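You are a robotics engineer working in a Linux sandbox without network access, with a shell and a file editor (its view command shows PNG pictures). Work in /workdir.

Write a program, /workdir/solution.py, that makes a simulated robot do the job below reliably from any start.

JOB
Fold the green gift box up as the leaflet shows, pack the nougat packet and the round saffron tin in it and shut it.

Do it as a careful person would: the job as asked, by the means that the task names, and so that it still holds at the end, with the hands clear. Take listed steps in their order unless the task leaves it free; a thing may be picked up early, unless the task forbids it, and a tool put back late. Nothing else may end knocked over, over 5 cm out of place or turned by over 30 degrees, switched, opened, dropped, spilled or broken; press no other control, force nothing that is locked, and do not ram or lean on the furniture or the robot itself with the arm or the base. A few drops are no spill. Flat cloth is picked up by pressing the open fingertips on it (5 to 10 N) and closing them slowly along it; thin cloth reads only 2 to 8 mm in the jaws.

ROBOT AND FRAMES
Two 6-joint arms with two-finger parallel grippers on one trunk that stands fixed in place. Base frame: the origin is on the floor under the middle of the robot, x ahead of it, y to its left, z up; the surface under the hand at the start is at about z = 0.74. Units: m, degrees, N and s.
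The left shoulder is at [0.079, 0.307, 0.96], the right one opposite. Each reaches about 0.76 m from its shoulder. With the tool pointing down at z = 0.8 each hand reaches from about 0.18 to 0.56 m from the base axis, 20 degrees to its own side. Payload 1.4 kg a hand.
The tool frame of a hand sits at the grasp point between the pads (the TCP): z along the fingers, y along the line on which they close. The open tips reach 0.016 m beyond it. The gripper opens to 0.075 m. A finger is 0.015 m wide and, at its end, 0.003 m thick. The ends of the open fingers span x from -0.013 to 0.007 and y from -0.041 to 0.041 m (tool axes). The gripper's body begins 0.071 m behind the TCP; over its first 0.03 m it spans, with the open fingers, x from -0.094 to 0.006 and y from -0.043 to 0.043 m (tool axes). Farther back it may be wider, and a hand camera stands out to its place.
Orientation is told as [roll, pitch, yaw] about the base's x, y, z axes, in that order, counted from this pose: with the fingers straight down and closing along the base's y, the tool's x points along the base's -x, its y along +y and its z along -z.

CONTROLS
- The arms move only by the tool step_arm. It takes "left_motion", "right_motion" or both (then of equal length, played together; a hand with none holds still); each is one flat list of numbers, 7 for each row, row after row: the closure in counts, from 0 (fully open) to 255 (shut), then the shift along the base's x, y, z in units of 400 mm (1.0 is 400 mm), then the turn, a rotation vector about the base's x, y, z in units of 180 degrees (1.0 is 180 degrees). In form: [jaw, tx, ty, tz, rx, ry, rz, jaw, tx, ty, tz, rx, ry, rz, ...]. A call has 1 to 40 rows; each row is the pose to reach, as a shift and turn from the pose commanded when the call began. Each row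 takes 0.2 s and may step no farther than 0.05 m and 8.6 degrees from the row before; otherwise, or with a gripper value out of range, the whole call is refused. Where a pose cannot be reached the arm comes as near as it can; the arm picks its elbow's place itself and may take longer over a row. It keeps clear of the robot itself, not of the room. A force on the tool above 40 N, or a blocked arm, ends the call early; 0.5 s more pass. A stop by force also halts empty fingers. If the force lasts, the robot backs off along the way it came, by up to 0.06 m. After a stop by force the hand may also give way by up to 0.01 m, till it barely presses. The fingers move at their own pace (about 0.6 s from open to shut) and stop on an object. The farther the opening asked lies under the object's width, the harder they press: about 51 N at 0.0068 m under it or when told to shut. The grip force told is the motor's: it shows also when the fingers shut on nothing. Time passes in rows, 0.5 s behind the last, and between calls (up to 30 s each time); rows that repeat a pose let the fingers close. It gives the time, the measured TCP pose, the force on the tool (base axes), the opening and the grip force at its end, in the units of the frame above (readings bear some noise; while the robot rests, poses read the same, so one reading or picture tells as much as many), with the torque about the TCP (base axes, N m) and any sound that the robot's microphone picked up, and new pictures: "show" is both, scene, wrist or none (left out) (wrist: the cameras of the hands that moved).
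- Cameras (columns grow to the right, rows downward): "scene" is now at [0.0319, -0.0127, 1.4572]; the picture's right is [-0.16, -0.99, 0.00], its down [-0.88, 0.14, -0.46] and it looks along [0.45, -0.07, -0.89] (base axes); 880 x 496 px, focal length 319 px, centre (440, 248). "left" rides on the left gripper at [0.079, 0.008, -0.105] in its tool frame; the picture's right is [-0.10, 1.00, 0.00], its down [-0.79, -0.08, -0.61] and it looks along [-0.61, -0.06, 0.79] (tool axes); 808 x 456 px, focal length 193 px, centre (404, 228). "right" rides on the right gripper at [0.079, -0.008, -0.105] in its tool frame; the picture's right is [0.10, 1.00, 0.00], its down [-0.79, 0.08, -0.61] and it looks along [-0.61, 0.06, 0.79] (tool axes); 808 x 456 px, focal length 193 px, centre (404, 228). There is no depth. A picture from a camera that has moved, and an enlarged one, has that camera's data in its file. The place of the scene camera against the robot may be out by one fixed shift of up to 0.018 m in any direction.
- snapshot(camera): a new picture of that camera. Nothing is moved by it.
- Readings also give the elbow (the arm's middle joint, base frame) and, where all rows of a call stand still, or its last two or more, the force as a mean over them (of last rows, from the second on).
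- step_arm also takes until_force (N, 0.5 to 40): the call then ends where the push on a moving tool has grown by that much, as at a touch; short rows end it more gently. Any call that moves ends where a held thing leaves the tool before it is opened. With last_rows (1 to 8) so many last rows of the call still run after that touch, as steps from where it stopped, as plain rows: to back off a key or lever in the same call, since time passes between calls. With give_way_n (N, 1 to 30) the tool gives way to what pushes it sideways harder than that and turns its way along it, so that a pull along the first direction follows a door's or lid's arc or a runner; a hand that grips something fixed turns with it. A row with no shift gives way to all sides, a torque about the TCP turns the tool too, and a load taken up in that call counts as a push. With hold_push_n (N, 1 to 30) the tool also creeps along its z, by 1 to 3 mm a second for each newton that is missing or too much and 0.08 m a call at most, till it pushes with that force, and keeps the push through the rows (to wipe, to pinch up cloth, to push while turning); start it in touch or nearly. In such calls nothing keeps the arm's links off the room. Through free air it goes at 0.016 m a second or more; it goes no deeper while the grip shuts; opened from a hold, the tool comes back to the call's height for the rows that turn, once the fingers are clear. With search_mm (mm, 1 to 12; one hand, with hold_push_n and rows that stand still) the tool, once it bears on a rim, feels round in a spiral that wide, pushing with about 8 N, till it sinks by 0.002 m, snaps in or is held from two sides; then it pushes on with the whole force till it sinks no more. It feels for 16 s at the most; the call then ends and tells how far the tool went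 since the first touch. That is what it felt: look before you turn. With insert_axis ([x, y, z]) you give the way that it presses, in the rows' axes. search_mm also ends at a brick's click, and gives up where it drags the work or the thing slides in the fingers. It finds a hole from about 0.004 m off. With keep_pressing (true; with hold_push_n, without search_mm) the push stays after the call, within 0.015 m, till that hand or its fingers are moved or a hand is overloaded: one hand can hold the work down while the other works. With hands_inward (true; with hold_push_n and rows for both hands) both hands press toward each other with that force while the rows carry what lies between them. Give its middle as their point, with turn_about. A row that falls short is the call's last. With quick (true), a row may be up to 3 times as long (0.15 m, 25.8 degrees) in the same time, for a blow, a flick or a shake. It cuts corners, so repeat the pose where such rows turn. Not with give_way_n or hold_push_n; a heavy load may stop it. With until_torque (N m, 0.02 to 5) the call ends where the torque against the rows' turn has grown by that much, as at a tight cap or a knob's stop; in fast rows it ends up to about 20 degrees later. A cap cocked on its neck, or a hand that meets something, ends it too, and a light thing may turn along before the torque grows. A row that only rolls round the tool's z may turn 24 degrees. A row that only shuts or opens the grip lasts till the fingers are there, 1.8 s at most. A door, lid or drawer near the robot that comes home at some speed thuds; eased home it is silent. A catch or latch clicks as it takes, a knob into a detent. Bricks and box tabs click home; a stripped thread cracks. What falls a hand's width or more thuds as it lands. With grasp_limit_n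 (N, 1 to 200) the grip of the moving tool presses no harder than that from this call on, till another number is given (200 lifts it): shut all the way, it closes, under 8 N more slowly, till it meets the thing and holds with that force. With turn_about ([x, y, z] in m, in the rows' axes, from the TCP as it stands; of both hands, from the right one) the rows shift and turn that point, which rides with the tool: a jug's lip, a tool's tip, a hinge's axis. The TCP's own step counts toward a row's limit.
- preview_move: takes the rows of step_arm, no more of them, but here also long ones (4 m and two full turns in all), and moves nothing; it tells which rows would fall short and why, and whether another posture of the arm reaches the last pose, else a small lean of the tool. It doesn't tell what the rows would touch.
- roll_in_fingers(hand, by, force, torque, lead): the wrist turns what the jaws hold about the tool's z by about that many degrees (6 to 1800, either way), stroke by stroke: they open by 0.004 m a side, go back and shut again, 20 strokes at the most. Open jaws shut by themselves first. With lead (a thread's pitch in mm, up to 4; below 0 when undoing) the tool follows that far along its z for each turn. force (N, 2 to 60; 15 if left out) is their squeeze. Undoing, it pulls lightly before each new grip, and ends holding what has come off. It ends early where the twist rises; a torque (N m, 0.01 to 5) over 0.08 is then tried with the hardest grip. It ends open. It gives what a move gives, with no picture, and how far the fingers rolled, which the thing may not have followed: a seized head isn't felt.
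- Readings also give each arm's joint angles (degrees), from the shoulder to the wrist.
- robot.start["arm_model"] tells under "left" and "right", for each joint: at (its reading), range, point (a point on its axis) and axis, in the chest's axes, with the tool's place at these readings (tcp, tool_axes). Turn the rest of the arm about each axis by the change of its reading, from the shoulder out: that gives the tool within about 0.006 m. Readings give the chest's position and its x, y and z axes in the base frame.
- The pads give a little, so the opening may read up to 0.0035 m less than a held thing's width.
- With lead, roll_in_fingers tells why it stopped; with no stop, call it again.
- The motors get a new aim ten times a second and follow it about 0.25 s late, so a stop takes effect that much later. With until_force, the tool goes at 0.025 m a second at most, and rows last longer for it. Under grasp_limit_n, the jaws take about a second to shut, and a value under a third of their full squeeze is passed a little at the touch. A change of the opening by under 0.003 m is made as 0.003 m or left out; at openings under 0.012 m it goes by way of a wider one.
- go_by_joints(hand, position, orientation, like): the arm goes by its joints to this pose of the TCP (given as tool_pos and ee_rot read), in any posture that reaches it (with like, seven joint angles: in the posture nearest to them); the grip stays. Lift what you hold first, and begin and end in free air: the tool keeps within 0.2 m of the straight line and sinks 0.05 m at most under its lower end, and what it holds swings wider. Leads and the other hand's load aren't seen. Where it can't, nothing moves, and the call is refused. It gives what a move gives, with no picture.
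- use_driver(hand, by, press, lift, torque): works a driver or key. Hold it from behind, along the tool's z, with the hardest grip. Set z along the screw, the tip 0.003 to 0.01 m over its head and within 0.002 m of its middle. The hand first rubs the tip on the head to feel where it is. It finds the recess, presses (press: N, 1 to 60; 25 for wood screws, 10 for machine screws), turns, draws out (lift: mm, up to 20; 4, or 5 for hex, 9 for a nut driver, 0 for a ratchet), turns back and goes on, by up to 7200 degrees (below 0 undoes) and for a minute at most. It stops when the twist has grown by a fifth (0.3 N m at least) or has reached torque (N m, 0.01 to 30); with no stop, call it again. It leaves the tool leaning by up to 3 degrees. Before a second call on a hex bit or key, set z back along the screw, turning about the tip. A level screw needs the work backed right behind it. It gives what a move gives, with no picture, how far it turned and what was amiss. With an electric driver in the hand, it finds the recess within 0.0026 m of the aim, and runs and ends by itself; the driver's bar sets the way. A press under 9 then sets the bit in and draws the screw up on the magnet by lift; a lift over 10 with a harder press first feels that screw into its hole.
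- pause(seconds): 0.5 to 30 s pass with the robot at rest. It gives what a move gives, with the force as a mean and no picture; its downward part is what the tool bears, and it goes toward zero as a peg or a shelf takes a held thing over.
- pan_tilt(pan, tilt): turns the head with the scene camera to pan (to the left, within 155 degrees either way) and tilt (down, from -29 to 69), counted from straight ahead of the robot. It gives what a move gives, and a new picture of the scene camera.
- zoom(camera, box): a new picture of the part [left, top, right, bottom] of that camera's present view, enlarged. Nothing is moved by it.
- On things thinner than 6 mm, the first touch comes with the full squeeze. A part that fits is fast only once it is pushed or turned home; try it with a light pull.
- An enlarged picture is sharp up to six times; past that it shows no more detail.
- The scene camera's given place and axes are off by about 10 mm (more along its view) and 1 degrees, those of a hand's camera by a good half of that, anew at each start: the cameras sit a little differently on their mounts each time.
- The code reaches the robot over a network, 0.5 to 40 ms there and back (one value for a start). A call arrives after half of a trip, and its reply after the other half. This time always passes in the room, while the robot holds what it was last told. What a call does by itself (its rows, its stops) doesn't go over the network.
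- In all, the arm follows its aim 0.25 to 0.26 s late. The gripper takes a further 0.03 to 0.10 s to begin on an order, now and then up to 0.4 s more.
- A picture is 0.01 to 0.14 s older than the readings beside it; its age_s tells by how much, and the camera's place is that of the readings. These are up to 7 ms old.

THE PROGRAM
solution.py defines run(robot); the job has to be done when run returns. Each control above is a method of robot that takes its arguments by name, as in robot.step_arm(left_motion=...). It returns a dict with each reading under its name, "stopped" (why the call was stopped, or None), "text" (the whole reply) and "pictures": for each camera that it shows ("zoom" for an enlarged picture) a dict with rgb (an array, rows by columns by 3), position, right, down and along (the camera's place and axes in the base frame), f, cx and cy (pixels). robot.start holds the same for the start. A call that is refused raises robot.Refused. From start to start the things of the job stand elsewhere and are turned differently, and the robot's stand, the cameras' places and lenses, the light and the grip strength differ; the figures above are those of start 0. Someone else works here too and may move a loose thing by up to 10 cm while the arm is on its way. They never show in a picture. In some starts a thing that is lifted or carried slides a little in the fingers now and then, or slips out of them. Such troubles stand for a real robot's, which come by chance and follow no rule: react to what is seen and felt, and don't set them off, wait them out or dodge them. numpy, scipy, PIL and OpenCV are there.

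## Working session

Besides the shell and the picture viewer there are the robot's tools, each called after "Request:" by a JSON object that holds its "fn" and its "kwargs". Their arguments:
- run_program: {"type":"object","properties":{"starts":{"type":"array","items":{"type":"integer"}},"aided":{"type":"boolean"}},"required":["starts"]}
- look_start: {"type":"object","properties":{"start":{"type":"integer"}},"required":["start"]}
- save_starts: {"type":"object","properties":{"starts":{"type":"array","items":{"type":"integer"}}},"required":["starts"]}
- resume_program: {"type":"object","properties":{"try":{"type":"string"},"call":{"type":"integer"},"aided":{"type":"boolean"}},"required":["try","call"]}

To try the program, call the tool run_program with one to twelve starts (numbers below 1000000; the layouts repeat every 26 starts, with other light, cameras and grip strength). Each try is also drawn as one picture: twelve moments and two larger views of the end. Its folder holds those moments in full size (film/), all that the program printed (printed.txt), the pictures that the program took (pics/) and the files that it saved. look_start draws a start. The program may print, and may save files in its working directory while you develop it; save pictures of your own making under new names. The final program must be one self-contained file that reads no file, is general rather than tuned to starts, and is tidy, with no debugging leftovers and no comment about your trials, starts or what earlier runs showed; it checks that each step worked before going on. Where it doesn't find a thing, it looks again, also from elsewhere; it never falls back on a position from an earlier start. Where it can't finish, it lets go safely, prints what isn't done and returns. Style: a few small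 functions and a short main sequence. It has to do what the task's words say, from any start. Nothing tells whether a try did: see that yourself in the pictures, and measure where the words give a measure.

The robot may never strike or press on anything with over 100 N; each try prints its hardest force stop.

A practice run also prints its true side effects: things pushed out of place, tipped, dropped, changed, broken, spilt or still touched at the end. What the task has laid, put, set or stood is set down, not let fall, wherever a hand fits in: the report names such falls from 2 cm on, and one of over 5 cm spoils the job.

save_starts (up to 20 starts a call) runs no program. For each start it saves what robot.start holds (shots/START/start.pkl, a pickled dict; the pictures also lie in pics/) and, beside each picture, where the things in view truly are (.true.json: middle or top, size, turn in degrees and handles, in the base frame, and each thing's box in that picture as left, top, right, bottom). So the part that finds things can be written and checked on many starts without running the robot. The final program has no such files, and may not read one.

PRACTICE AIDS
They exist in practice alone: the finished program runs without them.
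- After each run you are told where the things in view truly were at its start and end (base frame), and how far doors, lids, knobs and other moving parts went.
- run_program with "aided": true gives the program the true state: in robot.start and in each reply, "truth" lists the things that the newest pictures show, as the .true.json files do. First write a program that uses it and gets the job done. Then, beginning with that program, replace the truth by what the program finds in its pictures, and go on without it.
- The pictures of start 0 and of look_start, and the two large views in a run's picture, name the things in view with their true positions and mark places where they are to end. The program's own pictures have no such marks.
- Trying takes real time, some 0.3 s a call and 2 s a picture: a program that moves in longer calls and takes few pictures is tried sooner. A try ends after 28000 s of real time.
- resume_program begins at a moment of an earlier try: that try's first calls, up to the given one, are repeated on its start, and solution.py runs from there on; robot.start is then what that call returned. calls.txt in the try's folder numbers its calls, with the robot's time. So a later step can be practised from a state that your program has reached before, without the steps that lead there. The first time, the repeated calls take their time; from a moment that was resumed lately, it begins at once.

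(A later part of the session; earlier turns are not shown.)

View /workdir/pics/a.png

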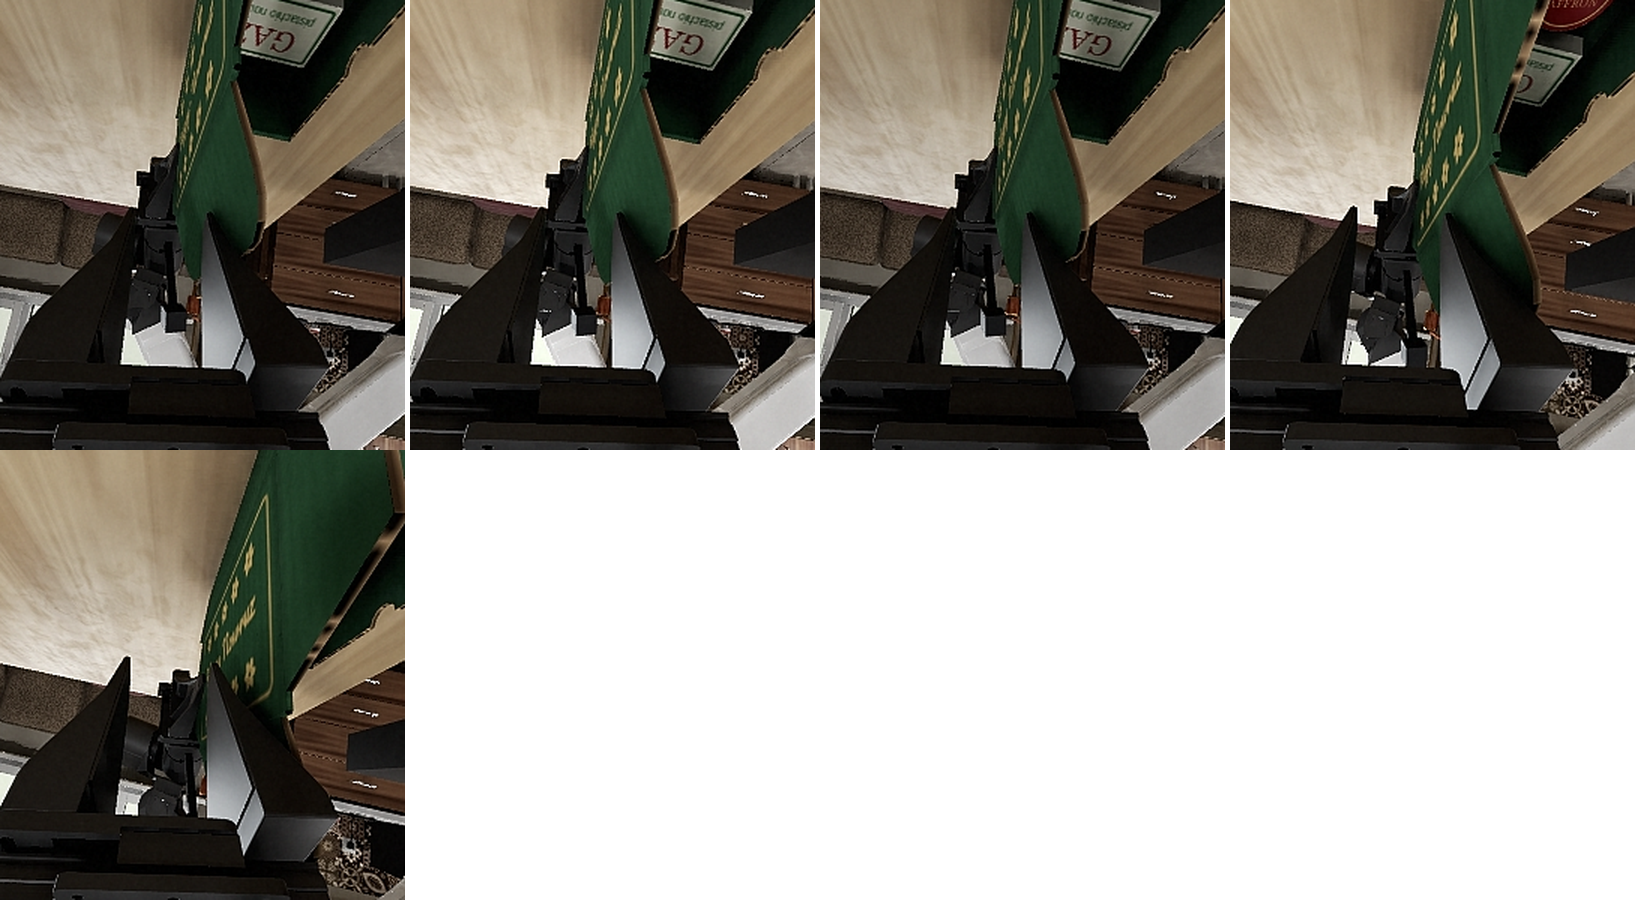

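```bash
cd /workdir && cat b.sh && wc -l src/*.py dev/*.py && cat src/a_arm.py
```

```text
#!/bin/bash
cd /workdir; cat "$@" > solution.py; python3 -m py_compile solution.py
   278 src/a_arm.py
    52 src/b_card.py
    18 dev/cal.py
    29 dev/cal2.py
    72 dev/col.py
    27 dev/col2.py
    37 dev/dry.py
     9 dev/e1.py
    23 dev/e2.py
    23 dev/e3.py
    18 dev/e4.py
    24 dev/e5.py
    21 dev/e6.py
    15 dev/fr.py
    15 dev/g.py
    62 dev/h.py
    41 dev/kin.py
    28 dev/lib0.py
    88 dev/lib1.py
   150 dev/lib2.py
    12 dev/m.py
   133 dev/s1.py
    83 dev/s1_old.py
   123 dev/s1_v2.py
    65 dev/s2.py
    94 dev/s3.py
    51 dev/vis0.py
     7 dev/x1.py
    49 dev/x1_click.py
    48 dev/x1_front.py
    44 dev/x1_left.py
  1739 total
import contextlib
import re

import cv2
import numpy as np
from scipy.ndimage import map_coordinates
from scipy.optimize import least_squares

# Lengths are in mm. The box frame has its origin under the middle of the box's floor, x toward
# the lid, y to the left and z up. Hand poses are written for the left hand and mirrored for the right.
LEFT, RIGHT = 1, -1
NAME = {LEFT: 'left', RIGHT: 'right'}
STIFFNESS = np.array([80, 80, 80, 10, 10, 10]) * 1000.0
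EASY_POSTURE = np.radians([0, 30, 80, 30, 90, 0])
# Spheres (x, y, z, radius) that wrap the hand, in tool axes.
HAND_SPHERES = np.array([[0, 30, 0, 15], [0, -30, 0, 15], [-75, 28, -72, 25], [-75, -28, -72, 25], [-20, 28, -72, 25],
                         [-20, -28, -72, 25], [-44, 0, -135, 42], [30, 0, -130, 25], [95, 0, -115, 36]])


class Failed(Exception):
    """A step did not work."""


def turn(vector):
    return cv2.Rodrigues(np.asarray(vector, float))[0]


def turn_vector(matrix):
    return cv2.Rodrigues(matrix)[0].ravel()


def rx(deg): return turn([np.radians(deg), 0, 0])
def ry(deg): return turn([0, np.radians(deg), 0])
def rz(deg): return turn([0, 0, np.radians(deg)])
def sin(deg): return np.sin(np.radians(deg))
def cos(deg): return np.cos(np.radians(deg))


def aim(lean=0, pitch=0, yaw=0):
    """Tool axes: the hand leans outward and toward the robot; at yaw 90 the jaws close along x."""
    return rx(-lean) @ ry(-pitch) @ rz(-yaw) @ np.diag([-1.0, 1, -1])


class Pose:
    """A fingertip's place, the tool's axes, the opening, which tip (1, -1, 0 for midway) and the force to exert."""

    def __init__(self, p, axes, gap=0, tip=0, force=(0, 0, 0), grip=False):
        self.p, self.axes, self.gap, self.tip = np.array(p, float), axes, gap, tip
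        self.force, self.grip = np.array(force, float), grip

    def but(self, by=0, **changes):
        return Pose(**{**vars(self), 'p': self.p + by, **changes})

    def back(self, distance):
        return self.but(by=-distance * self.axes[:, 2], force=(0, 0, 0))

    def turned(self, matrix, about):
        return self.but(p=about + matrix @ (self.p - about), axes=matrix @ self.axes)

    def toward(self, other, t):
        def mix(a, b): return a + t * (b - a)
        axes = turn(t * turn_vector(other.axes @ self.axes.T)) @ self.axes
        return Pose(mix(self.p, other.p), axes, mix(self.gap, other.gap), mix(self.tip, other.tip),
                    mix(self.force, other.force), other.grip)

    def rows_to(self, other, step):
        angle = np.degrees(np.linalg.norm(turn_vector(other.axes @ self.axes.T)))
        return max(np.linalg.norm(other.p - self.p) / step, angle / min(6, step / 2 + 1),
                   np.linalg.norm(other.force - self.force) / 2.5, abs(other.gap - self.gap) / 15)

    def offset(self):
        return np.array([1.5, self.tip * (self.gap / 2 + 1), 16])

    def jaw(self):
        return 255 if self.grip else int(round(255 * (1 - np.clip(self.gap, 0, 75) / 75)))


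class Arm:
    """Kinematics of one arm, and the joint angles that it was last sent to."""

    def __init__(self, start, side):
        model, used = start['arm_model'][NAME[side]], [0, 1, 3, 4, 5, 6]
        chest = np.array(start['chest position'])
        self.side, self.name = side, NAME[side]
        self.at, self.limits = np.radians(model['at'])[used], np.radians(model['range'])[used]
        self.points = (np.array(model['point'])[used] + chest) * 1000
        self.axes = np.array([a / np.linalg.norm(a) for a in np.array(model['axis'])[used]])
        self.tcp, self.tool = (np.array(model['tcp']) + chest) * 1000, turn(turn_vector(np.array(model['tool_axes']).T))
        self.error = np.zeros(6)
        self.sent, self.wanted, self.lead, self.pose = self.read(start), self.read(start), np.zeros(6), None
        self.target = np.r_[self.sent, 0]

    def read(self, reply):
        return np.radians(np.delete(reply[self.name + '_joint angles'], 2))

    def forward(self, q):
        """TCP, tool axes, Jacobian and a point on each joint's axis."""
        rot, shift, axes, points = np.eye(3), np.zeros(3), [], []
        for axis, point, angle in zip(self.axes, self.points, q - self.at):
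            axes.append(rot @ axis)
            points.append(rot @ point + shift)
            rot = rot @ turn(axis * angle)
            shift = points[-1] - rot @ point
        tcp, axes, points = rot @ self.tcp + shift, np.array(axes), np.array(points)
        return tcp, rot @ self.tool, np.vstack([np.cross(axes, tcp - points).T, axes.T]), points

    def inverse(self, tcp, axes, q):
        """Joint readings that truly put the tool there, or None."""
        weight = np.array([1, 1, 1, 200, 200, 200])
        for q in (q, EASY_POSTURE):
            for _ in range(40):
                p, rot, jac, _ = self.forward(q + self.error)
                miss, jac = np.r_[tcp - p, turn_vector(axes @ rot.T)] * weight, jac * weight[:, None]
                if np.linalg.norm(miss) < 0.05:
                    return q
                step = np.linalg.solve(jac.T @ jac + 30 * np.eye(6), jac.T @ miss)
                q = np.clip(q + step * min(1, 0.4 / np.abs(step).max()), *self.limits.T)
        return None

    def lag(self, q):
        """How far each joint trails its command; the shoulder's friction grows with the arm's reach."""
        joints = self.forward(q)[3]
        elbow, wrist = (joints[[2, 4]] - joints[1])[:, :2] @ (joints[4] - joints[1])[:2] / np.linalg.norm((joints[4] - joints[1])[:2])
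        return np.radians([0.3, 0.35 + abs(0.00105 * elbow + 0.00175 * wrist), 0.75, 0.8, 0.88, 0.75])

    def rows_to(self, q):
        (p0, r0), (p1, r1) = self.forward(self.sent)[:2], self.forward(q)[:2]
        return int(max(np.linalg.norm(p1 - p0) / 45, np.linalg.norm(turn_vector(r1 @ r0.T)) / np.radians(7.8))) + 1

    def spheres(self, q):
        tcp, rot, _, j = self.forward(q)
        links = [j[4], j[3], (2 * j[3] + j[2]) / 3, (j[3] + 2 * j[2]) / 3, j[2]]
        return np.vstack([tcp + HAND_SPHERES[:, :3] @ rot.T, links]), np.r_[HAND_SPHERES[:, 3], 50, 59, 50, 50, 60]


class Rig:
    """Moves both arms through poses given in the box frame, allowing for their soft, sticky joints."""

    def __init__(self, robot):
        self.robot, self.reply = robot, robot.start
        self.arms = {side: Arm(robot.start, side) for side in NAME}
        self.origin, self.yaw = np.array([0, 0, 740.0]), 0.0

    def frame(self, side):
        return rz(self.yaw) @ np.diag([1.0, side, 1])

    def tool(self, side, pose):
        frame = self.frame(side)
        return self.origin + frame @ (pose.p - pose.axes @ pose.offset()), frame @ pose.axes @ np.diag([1.0, side, 1])

    def pose_of(self, side, q, like):
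        tcp, rot = self.arms[side].forward(q + self.arms[side].error)[:2]
        axes = self.frame(side).T @ rot @ np.diag([1.0, side, 1])
        return like.but(p=self.frame(side).T @ (tcp - self.origin) + axes @ like.offset(), axes=axes)

    def tip(self, side):
        """Where the fingertip is by the readings."""
        arm = self.arms[side]
        return self.pose_of(side, arm.read(self.reply), arm.pose).p

    def at(self, side):
        return self.arms[side].pose

    def set_box(self, origin, yaw):
        self.origin, self.yaw = np.array(origin, float), yaw
        for side, arm in self.arms.items():
            arm.pose = arm.pose and self.pose_of(side, arm.wanted, arm.pose)

    def solve(self, side, pose, q):
        q = self.arms[side].inverse(*self.tool(side, pose), q)
        if q is None:
            raise Failed('the %s hand cannot reach %s' % (NAME[side], pose.p.round()))
        return q

    def plan(self, paths, step, swing):
        """Joint angles and poses, row by row, for hands that keep in step; with swing, the first pose is reached by the joints."""
        rows = {side: [(self.arms[side].wanted, self.at(side))] for side in paths}
        for index, goals in enumerate(zip(*paths.values())):
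            legs = [(side, goal, *rows[side][-1]) for side, goal in zip(paths, goals)]
            if swing and index == 0:
                changes = [self.solve(side, goal, q) - q for side, goal, q, _ in legs]
                count = int(np.degrees(np.abs(changes).max()) / 4) + 1
                for (side, goal, q, _), change in zip(legs, changes):
                    rows[side] += [(q + change * (i + 1) / count, goal) for i in range(count)]
                continue
            count = int(max(last.rows_to(goal, step) for _, goal, _, last in legs)) + 1
            for side, goal, q, last in legs:
                for i in range(count):
                    between = last.toward(goal, (i + 1) / count)
                    q = self.solve(side, between, q)
                    rows[side].append((q, between))
        return {side: plan[1:] for side, plan in rows.items()}

    def targets(self, side, rows):
        """Joint targets that lead the wanted ones by the friction's lag and by the force to exert."""
        arm, out = self.arms[side], []
        for q, pose in rows:
            arm.lead = np.clip(arm.lead + (q - arm.wanted) / np.radians(0.15), -1, 1)
            arm.wanted, arm.pose = q, pose
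            push = arm.forward(q + arm.error)[2][:3].T @ self.frame(side) @ pose.force / STIFFNESS
            target = np.clip(q + arm.lag(q) * arm.lead + push, arm.limits[:, 0] + 0.005, arm.limits[:, 1] - 0.005)
            arm.target = np.r_[target, pose.jaw()]
            out.append(arm.target)
        return out

    def send(self, targets, options):
        """One call with the first of the targets (rows of {side: joints and jaw}); gives those that remain."""
        starts = {side: self.arms[side].forward(self.arms[side].sent)[:2] for side in targets[0]}
        motions, done = {side: [] for side in starts}, [0]
        while done[-1] < len(targets) and len(done) <= 40:
            row = targets[done[-1]]
            parts = max(self.arms[side].rows_to(target[:6]) for side, target in row.items())
            for side, target in row.items():
                arm, (p0, r0) = self.arms[side], starts[side]
                arm.sent = arm.sent + (target[:6] - arm.sent) / parts
                p, r = arm.forward(arm.sent)[:2]
                motions[side] += [target[6], *((p - p0) / 400), *(turn_vector(r @ r0.T) / np.pi)]
            done.append(done[-1] + (parts == 1))
        self.reply = self.robot.step_arm(**{NAME[s] + '_motion': [float(v) for v in m] for s, m in motions.items()}, **options)
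        stopped = self.reply['stopped'] or ''.join(line for line in self.reply['text'].split('\n') if 'out of reach' in line)
        if 'left the tool' in stopped:
            for arm in self.arms.values():
                arm.sent = arm.read(self.reply)
            still = {side: arm.target for side, arm in self.arms.items()}
            return [{**still, **row} for row in targets[done[int(re.search(r'row (\d+)', stopped).group(1)) - 1]:]]
        if stopped:
            for side in NAME:
                self.restart(side)
            raise Failed('a move ended early: ' + stopped)
        return targets[done[-1]:]

    def move(self, paths, step=12, swing=False, hold=1, **options):
        """Run one hand or both ({side: pose or poses}) along straight lines, step mm a row."""
        plans = self.plan({side: p if isinstance(p, list) else [p] for side, p in paths.items()}, step, swing)
        targets = [dict(zip(plans, row)) for row in zip(*[self.targets(side, plan) for side, plan in plans.items()])]
        targets += targets[-1:] * hold
        while targets:
            targets = self.send(targets, options)

    def restart(self, side):
        """Command the arm to where it is, so that later moves count from a known pose."""
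        arm, now = self.arms[side], self.reply
        arm.sent, arm.wanted, arm.lead = arm.read(now), arm.read(now), np.zeros(6)
        arm.pose = self.pose_of(side, arm.wanted, arm.pose.but(force=(0, 0, 0)))
        arm.target = np.r_[arm.sent, arm.pose.jaw()]
        with contextlib.suppress(self.robot.Refused):
            self.reply = self.robot.go_by_joints(hand=arm.name, position=now[arm.name + '_tool_pos'],
                                                 orientation=now[arm.name + '_ee_rot'], like=now[arm.name + '_joint angles'])

    def width(self, side):
        return self.reply[NAME[side] + '_grip_width'] * 1000

    def room(self, paths):
        """Least slack (mm or degrees) along the paths: to joint limits, the trunk and the other arm."""
        slack, spheres = [], {s: [a.spheres(a.wanted)] for s, a in self.arms.items()}
        for side, poses in paths.items():
            arm, q, spheres[side] = self.arms[side], EASY_POSTURE, []
            for pose in poses:
                q = arm.inverse(*self.tool(side, pose), q)
                if q is None:
                    return -99
                slack.append(3 * np.degrees(np.abs(arm.limits - q[:, None]).min()))
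                centres, radii = arm.spheres(q)
                spheres[side].append((centres, radii))
                slack.append((np.linalg.norm(np.maximum(centres[:, [0, 2]] - [160, 875], 0), axis=1) - radii).min())
        slack += [(np.linalg.norm(a[:, None] - b, axis=2) - ra[:, None] - rb).min()
                  for a, ra in spheres[LEFT] for b, rb in spheres[RIGHT]]
        return min(slack)

    def choose(self, paths_for, choices, enough=20):
        """The first of the choices whose paths leave enough room, else the roomiest."""
        rooms = []
        for choice in choices:
            rooms.append(self.room(paths_for(choice)))
            if rooms[-1] >= enough:
                break
        return choices[int(np.argmax(rooms))]
```

```bash
cd /workdir && cat src/b_card.py dev/h.py dev/s1.py
```

```text
# The left half of the flat blank. Each panel: parent, a point on its crease, the turn that folds it, outline.
PANELS = {
    'floor': (None, None, None, [(-56.5, 0), (-56.5, 93), (56.5, 93), (56.5, 0)]),
    'front': ('floor', (-56.5, 0), ry, [(-105.5, 0), (-106.5, 4.5), (-110, 9), (-116, 11), (-116, 91.5), (-56.5, 91.5), (-56.5, 0)]),
    'back': ('floor', (56.5, 0), lambda a: ry(-a), [(56.5, 0), (56.5, 91.5), (116, 91.5), (116, 0)]),
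    'lid': ('back', (116, 0), lambda a: ry(-a), [(116, 0), (116, 83.5), (226.5, 83.5), (226.5, 0)]),
    'tuck': ('lid', (226.5, 0), lambda a: ry(-a), [(226.5, 0), (226.5, 78), (259, 78), (267, 76.4), (274, 71.5), (279, 64.5), (280.5, 56.5), (280.5, 0)]),
    'front ear': ('front', (0, 90), rx, [(-114.5, 90), (-112, 118), (-99, 144), (-62, 144), (-58.8, 141), (-58.8, 90)]),
    'back ear': ('back', (0, 90), rx, [(58.8, 90), (58.8, 141), (62, 144), (99, 144), (112, 118), (114.5, 90)]),
    'outer': ('floor', (0, 93), rx, [(-58, 93), (-58.3, 152), (58.3, 152), (58, 93)]),
    'top': ('outer', (0, 152), rx, [(-58.3, 152), (-54.5, 159), (54.5, 159), (58.3, 152)]),
    'inner': ('top', (0, 159), rx, [(-54.3, 159), (-51, 218.5), (51, 218.5), (54.3, 159)]),
    'wing': ('lid', (0, 82), rx, [(119, 82), (121.8, 93.6), (128.7, 105), (138.7, 115.3), (151.5, 124.7), (166, 133.1), (203.3, 133.1), (220.3, 82)]),
}


def placed(panel, angles):
    """The turn and shift that take a panel from the flat blank to its place, with its creases at these angles."""
    parent, crease, fold, _ = PANELS[panel]
    if parent is None:
        return np.eye(3), np.zeros(3)
    (rot, shift), own, crease = placed(parent, angles), fold(angles.get(panel, 0)), np.array([*crease, 1.5])
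    return rot @ own, shift + rot @ (crease - own @ crease)


def on(panel, angles, x, y, z=1.5):
    rot, shift = placed(panel, angles)
    return shift + rot @ [x, y, z]


def finger_points():
    """Points on the edges of the shut fingers, in tool axes from between their tips."""
    d = np.arange(0, 69, 1.5)
    wide = np.interp(d, [0, 10, 30, 45, 55, 68], [-5.5, -14.5, -36.5, -51.5, -65.5, -95])
    thick = np.interp(d, [0, 25, 68], [2, 7, 28])
    return np.vstack([np.c_[5.5 + t * (wide - 5.5), sign * (thick + t * (2.5 - thick)), -d]
                      for t in np.linspace(0, 1, 9) for sign in (1, -1)])


FINGER = finger_points()


def behind(panel, angles, x, y, axes, face=-1):
    """Shut fingers with their tips at (x, y) of a panel, just touching its outer (-1) or inner (1) face."""
    rot, shift = placed(panel, angles)
    points = FINGER @ axes.T @ rot + [x, y, 0]
    outline = np.float32(PANELS[panel][3])
    over = [cv2.pointPolygonTest(outline, (float(p[0]), abs(float(p[1]))), False) >= 0 for p in points]
    depth = 1.5 + (-face * points[over, 2]).max()
    return Pose(shift + rot @ [x, y, 1.5 + face * depth], axes)


# ---- development harness
import pickle, os
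np.set_printoptions(precision=1, suppress=True, linewidth=200)
OFF0 = {LEFT: np.radians([-0.89, -0.25, 1.09, -1.1, -1.9, 0.1]), RIGHT: np.radians([0.34, 0.62, -0.27, 0.86, 2.76, 0.69])}
class Count:
    def __init__(s, r): s.r = r; s.n = 0; s.start = r.start; s.Refused = getattr(r, 'Refused', KeyError)
    def __getattr__(s, k):
        def f(**a):
            s.n += 1; r = getattr(s.r, k)(**a)
            ex = [l for l in r['text'].split('\n') if not l.startswith(('clock', 'left_', 'right_', 'chest', 'head', 'left joints', 'right joints'))]
            if ex and k in ('step_arm', 'pause'): print('  !%d' % s.n, str(ex)[:200])
            return r
        return f
TRUE = {}; LAST = {}; DEC = 0
def I(v): return '(' + ','.join('%d' % round(x) for x in v) + ')'
def T(A, cam='scene', sync=False, tag='', show=()):
    if cam == 'scene':
        c = A.cam0; q = (A.origin / 1000 + [0.02, 0, 0.04] - c['position']) @ np.array([c['right'], c['down'], c['along']]).T
        u = np.array([c['cx'], c['cy']]) + c['f'] * q[:2] / q[2]
        r = A.robot.zoom(camera='scene', box=[int(u[0] - 120), int(u[1] - 67), int(u[0] + 120), int(u[1] + 67)])
    else: r = A.robot.snapshot(camera=NAME[cam])
    o = []
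    for t in r.get('truth') or []:
        TRUE[t['name']] = t
        if t['name'] == 'green gift box':
            d = np.array(t['centre']) * 1000 - A.origin - [0, 0, 1]; dy = t['yaw'] + 90 - A.yaw
            if np.abs(d).max() > 1.2 or dy or t['tilt']: o.append('box %s %.0f tilt %s' % (I(d), dy, t['tilt']))
            if sync: A.set_box([t['centre'][0] * 1000, t['centre'][1] * 1000, 740], t['yaw'] + 90)
        elif 'now' in t and abs(t['now'] - LAST.get(t['name'], 0)) > 1.2: LAST[t['name']] = t['now']; o.append(''.join(x[0] for x in t['name'].split()[3:]).upper() + '=%.*f' % (DEC, t['now']))
    o += ['%s@%s' % (n, (rz(-A.yaw) @ (np.array(t['centre']) * 1000 - A.origin)).round(0)) for t in r.get('truth') or [] for n in show if t['name'] == 'green gift box ' + n]
    print('T%d' % A.robot.n, tag, ' '.join(sorted(o)), '|', *['%s%s w%.0f' % (NAME[s][0], I(A.tip(s) - A.at(s).p), A.width(s)) for s in NAME if A.at(s) and abs(A.at(s).p[1]) < 245])
def pack(o):
    if type(o).__name__ in ('Arm', 'Pose', 'Eye', 'Card'): return ('@', type(o).__name__, pack(vars(o)))
    if isinstance(o, dict): return {k: pack(v) for k, v in o.items()}
    return o
def unpack(o):
    if isinstance(o, tuple) and len(o) == 3 and isinstance(o[0], str) and o[0] == '@':
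        x = object.__new__(globals()[o[1]]); vars(x).update(unpack(o[2])); return x
    if isinstance(o, dict): return {k: unpack(v) for k, v in o.items()}
    return o
def stages(robot, todo, resume=None):
    fake = type(robot).__name__ == 'Fake'
    if resume:
        d = unpack(pickle.load(open('/workdir/runs/%s/%s.pkl' % resume, 'rb')))
        A = object.__new__(Rig); A.robot = Count(robot); A.reply = robot.start; A.robot.n = d.pop('n'); vars(A).update(d)
        for a in A.arms.values():
            if not hasattr(a, 'target'): a.target = np.r_[a.sent, a.pose.jaw()]
        if fake and robot.BOX[0] != 345: A.origin = np.array(robot.BOX)
    else:
        A = Rig(Count(robot)); A.cam0 = {k: v for k, v in robot.start['pictures']['scene'].items() if k != 'rgb'}
        for s in NAME: A.arms[s].error = OFF0[s]
        A.origin = np.array(robot.BOX if fake else [345, 50, 740.])
    for f in todo:
        try: f(A)
        except Failed as e:
            if fake: raise
            import traceback; print('FAILED', e, [(f.name, f.lineno) for f in traceback.extract_tb(e.__traceback__)][1:-1]); return
        pickle.dump(pack({**{k: v for k, v in vars(A).items() if k not in ('robot', 'reply')}, 'n': A.robot.n}), open(f.__name__ + '.pkl', 'wb')); print('==', f.__name__, 'ends at call', A.robot.n)
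CARD = {LEFT: {}, RIGHT: {}}
def card(s=0, **k):
    for side in ([s] if s else NAME): CARD[side].update({n.replace('_', ' '): v for n, v in k.items()})

PARK = Pose([-30, 260, 190], aim(20, 10, 20))
FRONT_CREASE = np.array([-56.5, 0, 1.5])
END = {'front': -1, 'back': 1}
def park(A, *sides): A.move({s: PARK.but(gap=A.at(s).gap if A.at(s) else 0) for s in sides}, swing=True)
def press(A, side, pose, force=16):
    A.move({side: [pose.but(by=[0, 0, 45]), pose.but(by=[0, 0, 12]), pose.but(by=[0, 0, -2]), pose.but(force=[0, 0, -force])]}, swing=True)
def lift(A, side, by=45):
    A.move({side: [A.at(side).but(force=(0, 0, 0)), A.at(side).but(by=[0, 0, by], force=(0, 0, 0))]}, hold=0)

def slide_to(A, x, y, pose):
    goal = np.array([x, y, 740])
    for _ in range(3):
        d = rz(-A.yaw) @ (goal - A.origin)
        if np.linalg.norm(d) < 9 and abs(A.yaw) < 4: break
        press(A, LEFT, pose, 5)
        u = d / np.linalg.norm(d)
        A.move({LEFT: [A.at(LEFT).but(force=4 * u + [0, 0, -5]), A.at(LEFT).turned(rz(-1.2 * A.yaw), np.zeros(3)).but(by=1.2 * d + 3 * u, force=4 * u + [0, 0, -5])]}, step=10)
        lift(A, LEFT, 70); A.set_box(goal, 0)
        T(A, sync=True)

def slide(A):
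    park(A, LEFT, RIGHT)
    slide_to(A, 385, max(A.origin[1], 130), Pose([0, 0, 3], aim(0, 10), 70))

def pry(A, s, x, arc, axes, push, gap):
    """Lift a flat panel's edge with a finger's friction along the arc (y, z, slope) till its crease keeps a bend, then get under it."""
    y = arc[0][0]
    edge = Pose([x, y + 1, 5 * abs(axes[2, 0])], axes, 70, 1)
    beside = edge.but(by=[0, 9, 0])
    rising = [edge.but(p=edge.p + [0, at - y, z], force=rx(slope) @ [0, -push, 0]) for at, z, slope in arc]
    A.move({s: [beside.but(by=[0, 0, 30]), beside.but(by=[0, 0, 8])]}, swing=True, hold=0)
    for down in (2.5, 4, 3, 5):
        A.move({s: [beside.but(by=[0, 0, -3]), beside.but(force=[0, 0, -down]), edge.but(force=[0, -2.5, -down]), edge.but(force=[0, -push, -down])]}, step=4)
        A.move({s: rising[:2]}, step=6); T(A, s, tag='up')
        if A.tip(s)[1] > rising[1].p[1] - 15: break
        A.move({s: [beside.but(by=[0, 0, 30]), beside.but(by=[0, 0, 8])]}, hold=0)
    A.move({s: rising[2:]}, step=6); T(A, s, tag='top')
    low = Pose([x, y + 14, 3], aim(44, 10), gap, 1)
    A.move({s: [rising[-1].but(force=(0, 0, 0)), low.but(by=[0, 4, 30], axes=axes, gap=70), low.but(by=[0, 4, 14], gap=70), low.but(by=[0, 4, 8]), low]}, hold=0); T(A, s, tag='rest', sync=True)
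    A.move({s: A.at(s).but(p=[x, y - 15, 3])}, step=6, hold=0)

EAR_ARC = [(90 + 54 * cos(a), 54 * sin(a), a) for a in (0, 18, 28, 38, 48)]
FLAP_ARC = [(218.5, 0, 0), (215.5, 20, 5), (208, 36, 14), (199, 48, 22), (189, 57, 28)]

def ear_grip(wall, angle, ear, slant, **more):
    angles = {wall: angle, wall + ' ear': ear}
    return Pose(on(wall + ' ear', angles, END[wall] * 87, 123), placed(wall, angles)[0] @ aim(90 - ear, -END[wall] * slant), 3, grip=True).but(**more)

def wall_grip(angle, **more):
    return Pose([-56.5, 45, 33], aim(28, 0, 90), 3, grip=True).turned(ry(angle - 90), FRONT_CREASE).but(**more)

def wing_grip(angle, lid=0, **more):
    wing = np.interp(angle + lid, [0, 21, 50, 70, 90, 110, 130, 170], [35, 25, 18, 8, 0, -8, -15, -22])
    angles = {'back': angle, 'lid': lid, 'wing': wing}
    return Pose(on('wing', angles, 184, 112), placed('lid', angles)[0] @ aim(90 - wing, -3), 3, grip=True).but(**more)

def pinch(A, s, force=30):
    A.move({s: A.at(s).but(grip=True, gap=3)}, hold=5, grasp_limit_n=force)
    if A.width(s) < 1: raise Failed('nothing gripped')

def let_go(A, s, gap=24, back=60):
    A.move({s: A.at(s).but(grip=False, gap=gap, force=(0, 0, 0))}, hold=3)
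    A.move({s: A.at(s).back(back)}, hold=0)

def raise_by_ear(A, s, wall, ear, slant, pitch):
    for attempt in range(4):
        get_under(A, s, 82 * END[wall], 144, pitch, -END[wall] * slant)
        A.move({s: [A.at(s).but(p=[86 * END[wall], 124, 20]), ear_grip(wall, 0, ear, slant, gap=14, grip=False)]}, step=6)
        try: pinch(A, s); break
        except Failed: let_go(A, s, 30, 40)
    else: raise Failed('no ear')
    T(A, s)
    A.move({s: [ear_grip(wall, a, ear, slant) for a in range(6, 49, 6)]}); T(A, s)

def backear(A, s=RIGHT):
    press(A, -s, Pose([-30, 40, 3], aim(0, 33, 90)), 20); T(A, sync=True)
    raise_by_ear(A, s, 'back', 42, 0, 8)
    A.move({s: [ear_grip('back', a, 42, 0) for a in range(42, 20, -6)]})
    let_go(A, s, 30, 50); T(A, s, sync=True)

def back_push(angle, force):
    return Pose(on('back', {'back': angle}, 106, 25, -0.5), aim(15, -20, 90), force=ry(-np.interp(angle, [130, 160], [155, 172])) @ [0, 0, force])

def back(A, s=RIGHT):
    take = wing_grip(21, grip=False, gap=60)
    A.move({s: [take.back(50), take]}, swing=True); pinch(A, s, 200)
    A.move({s: [wing_grip(a, (a - 20) / 5, force=ry(-a) @ [0, 0, a / 60]) for a in range(25, 101, 5)]}); T(A, s)
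    at = A.at(-s).but(force=(0, 0, 0))
    A.move({-s: [at, at.but(by=[0, 0, 12]), at.but(by=[-10, 20, 30]), at.but(by=[-10, 130, 40]), Pose([-30, 220, 70], aim(12, 20, 90)), Pose([50, 200, 80], aim(15, -10, 90))]}, hold=0)
    A.move({s: [wing_grip(a, 14, force=[0, 0, -3.5]) for a in range(107, 133, 5)]}, hold=0)
    A.move({-s: back_push(125, 0).but(by=[0, 0, 35])}); T(A, s)
    A.move({-s: [back_push(a, f) for a, f in ((130, 0), (138, 5), (145, 10), (150, 16), (152, 20), (154, 20), (156, 20))],
            s: [wing_grip(a, l, force=[0, 0, f]) for a, l, f in ((132, 14, -3), (138, 8, -2), (144, 0, 0), (148, -15, 0), (150, -35, 0), (150, -58, 0), (153, -25, 0))]}, step=6); T(A, s)
    let_go(A, s, 60, 25)
    A.move({s: Pose([10, 190, 120], aim(65, 0, 0), 60)}, swing=True, hold=0)
    A.move({-s: back_push(160, 24)}, hold=15); T(A, s)
    A.move({-s: [back_push(a, f) for a, f in ((150, 12), (140, 6), (125, 3), (110, 0), (95, 0))] + [Pose([108, 30, 66], aim(20, -6, 90))]}, step=6, hold=0); T(A, s)
    A.move({-s: Pose([110, 200, 80], aim(15, 0, 90))}, hold=0); T(A, s); card(back=95, lid=-18, back_ear=-44)
    park(A, LEFT, RIGHT); T(A, sync=True)

FRONT_HOLD = Pose([55, 35, 3], aim(35, 0, 90), 70)
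def front_edge(angle):
    r, lean, pitch, along, lifting = keyed(angle, [(0, 60, 15, 15, 7, 0), (20, 59, 18, 24, 6, 0.8), (40, 58, 25, 26, 4, 1.2), (60, 48, 33, 22, 1, 2), (100, 44, 35, 0, 0, 3)])
    return Pose(on('front', {'front': angle}, -56.5 - r, 35, 1 if angle < 45 else -2), aim(lean, pitch, 90), 50, -1, ry(angle) @ [along, 0, lifting])

def front_push(angle):
    pitch = np.interp(angle, [50, 90, 125, 170], [28, 8, -4, 0])
    spot = behind('front', {'front': angle}, -103, 35, aim(38, pitch, 90))
    force = np.interp(angle, [50, 90, 135, 147, 160], [0, 2.5, 6, 14, 22])
    return spot.but(force=ry(angle + np.interp(angle, [120, 150], [0, 10])) @ [0, 0, force])

def front_hold(A, s=RIGHT):
    slide_to(A, 415, A.origin[1], Pose([0, 0, 3], aim(0, 10), 70))
    press(A, -s, FRONT_HOLD, 20); T(A, sync=True)

def front(A, s=RIGHT):
    edge = front_edge(0).but(force=(0, 0, 0)); tip = edge.but(by=[-7, 0, 0])
    A.move({s: [tip.but(by=[0, 0, 30]), tip.but(by=[0, 0, 8])]}, swing=True, hold=0)
    A.move({s: [tip.but(by=[0, 0, -3]), tip.but(force=[0, 0, -2.5]), edge.but(force=[2.5, 0, -1.5]), edge.but(force=[7, 0, -2])]}, step=4); T(A, s)
    A.move({s: [edge.but(force=[7, 0, -1])] + [front_edge(a) for a in (5, 10, 15, 20)]}, step=6); T(A, s)
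    A.move({s: [front_edge(a) for a in (30, 40)]}, step=6); T(A, s)
    A.move({s: [front_edge(a) for a in (50, 60, 70, 80, 90, 100)]}, step=6); T(A, s)
    A.move({s: [front_edge(a).but(force=(0, 0, 0)) for a in (85, 70, 55)]}, hold=0)
    A.move({s: A.at(s).back(45)}, hold=0); T(A, s); card(front=52)

def crease(A, s=RIGHT):
    start = front_push(50).but(by=[-14, 0, 0], force=(0, 0, 0))
    A.move({s: [start.but(by=[-12, 15, 35]), start]})
    A.move({s: [front_push(a) for a in range(55, 136, 10)]}, step=7); T(A, s)
    A.move({s: [front_push(a) for a in (141, 147, 153, 160)]}, step=7, hold=10); T(A, s); print(A.reply['right_ft_force'])
    A.move({s: [front_push(a).but(force=front_push(a).force * max(0, a - 95) / 120) for a in range(150, 84, -13)] + [front_push(85).but(by=[-12, 0, 0], force=(0, 0, 0))]}, step=6); T(A, s)
    A.move({s: A.at(s).back(70)}); lift(A, -s, 70); card(front=95, front_ear=-43); park(A, LEFT, RIGHT); T(A, sync=True)
```

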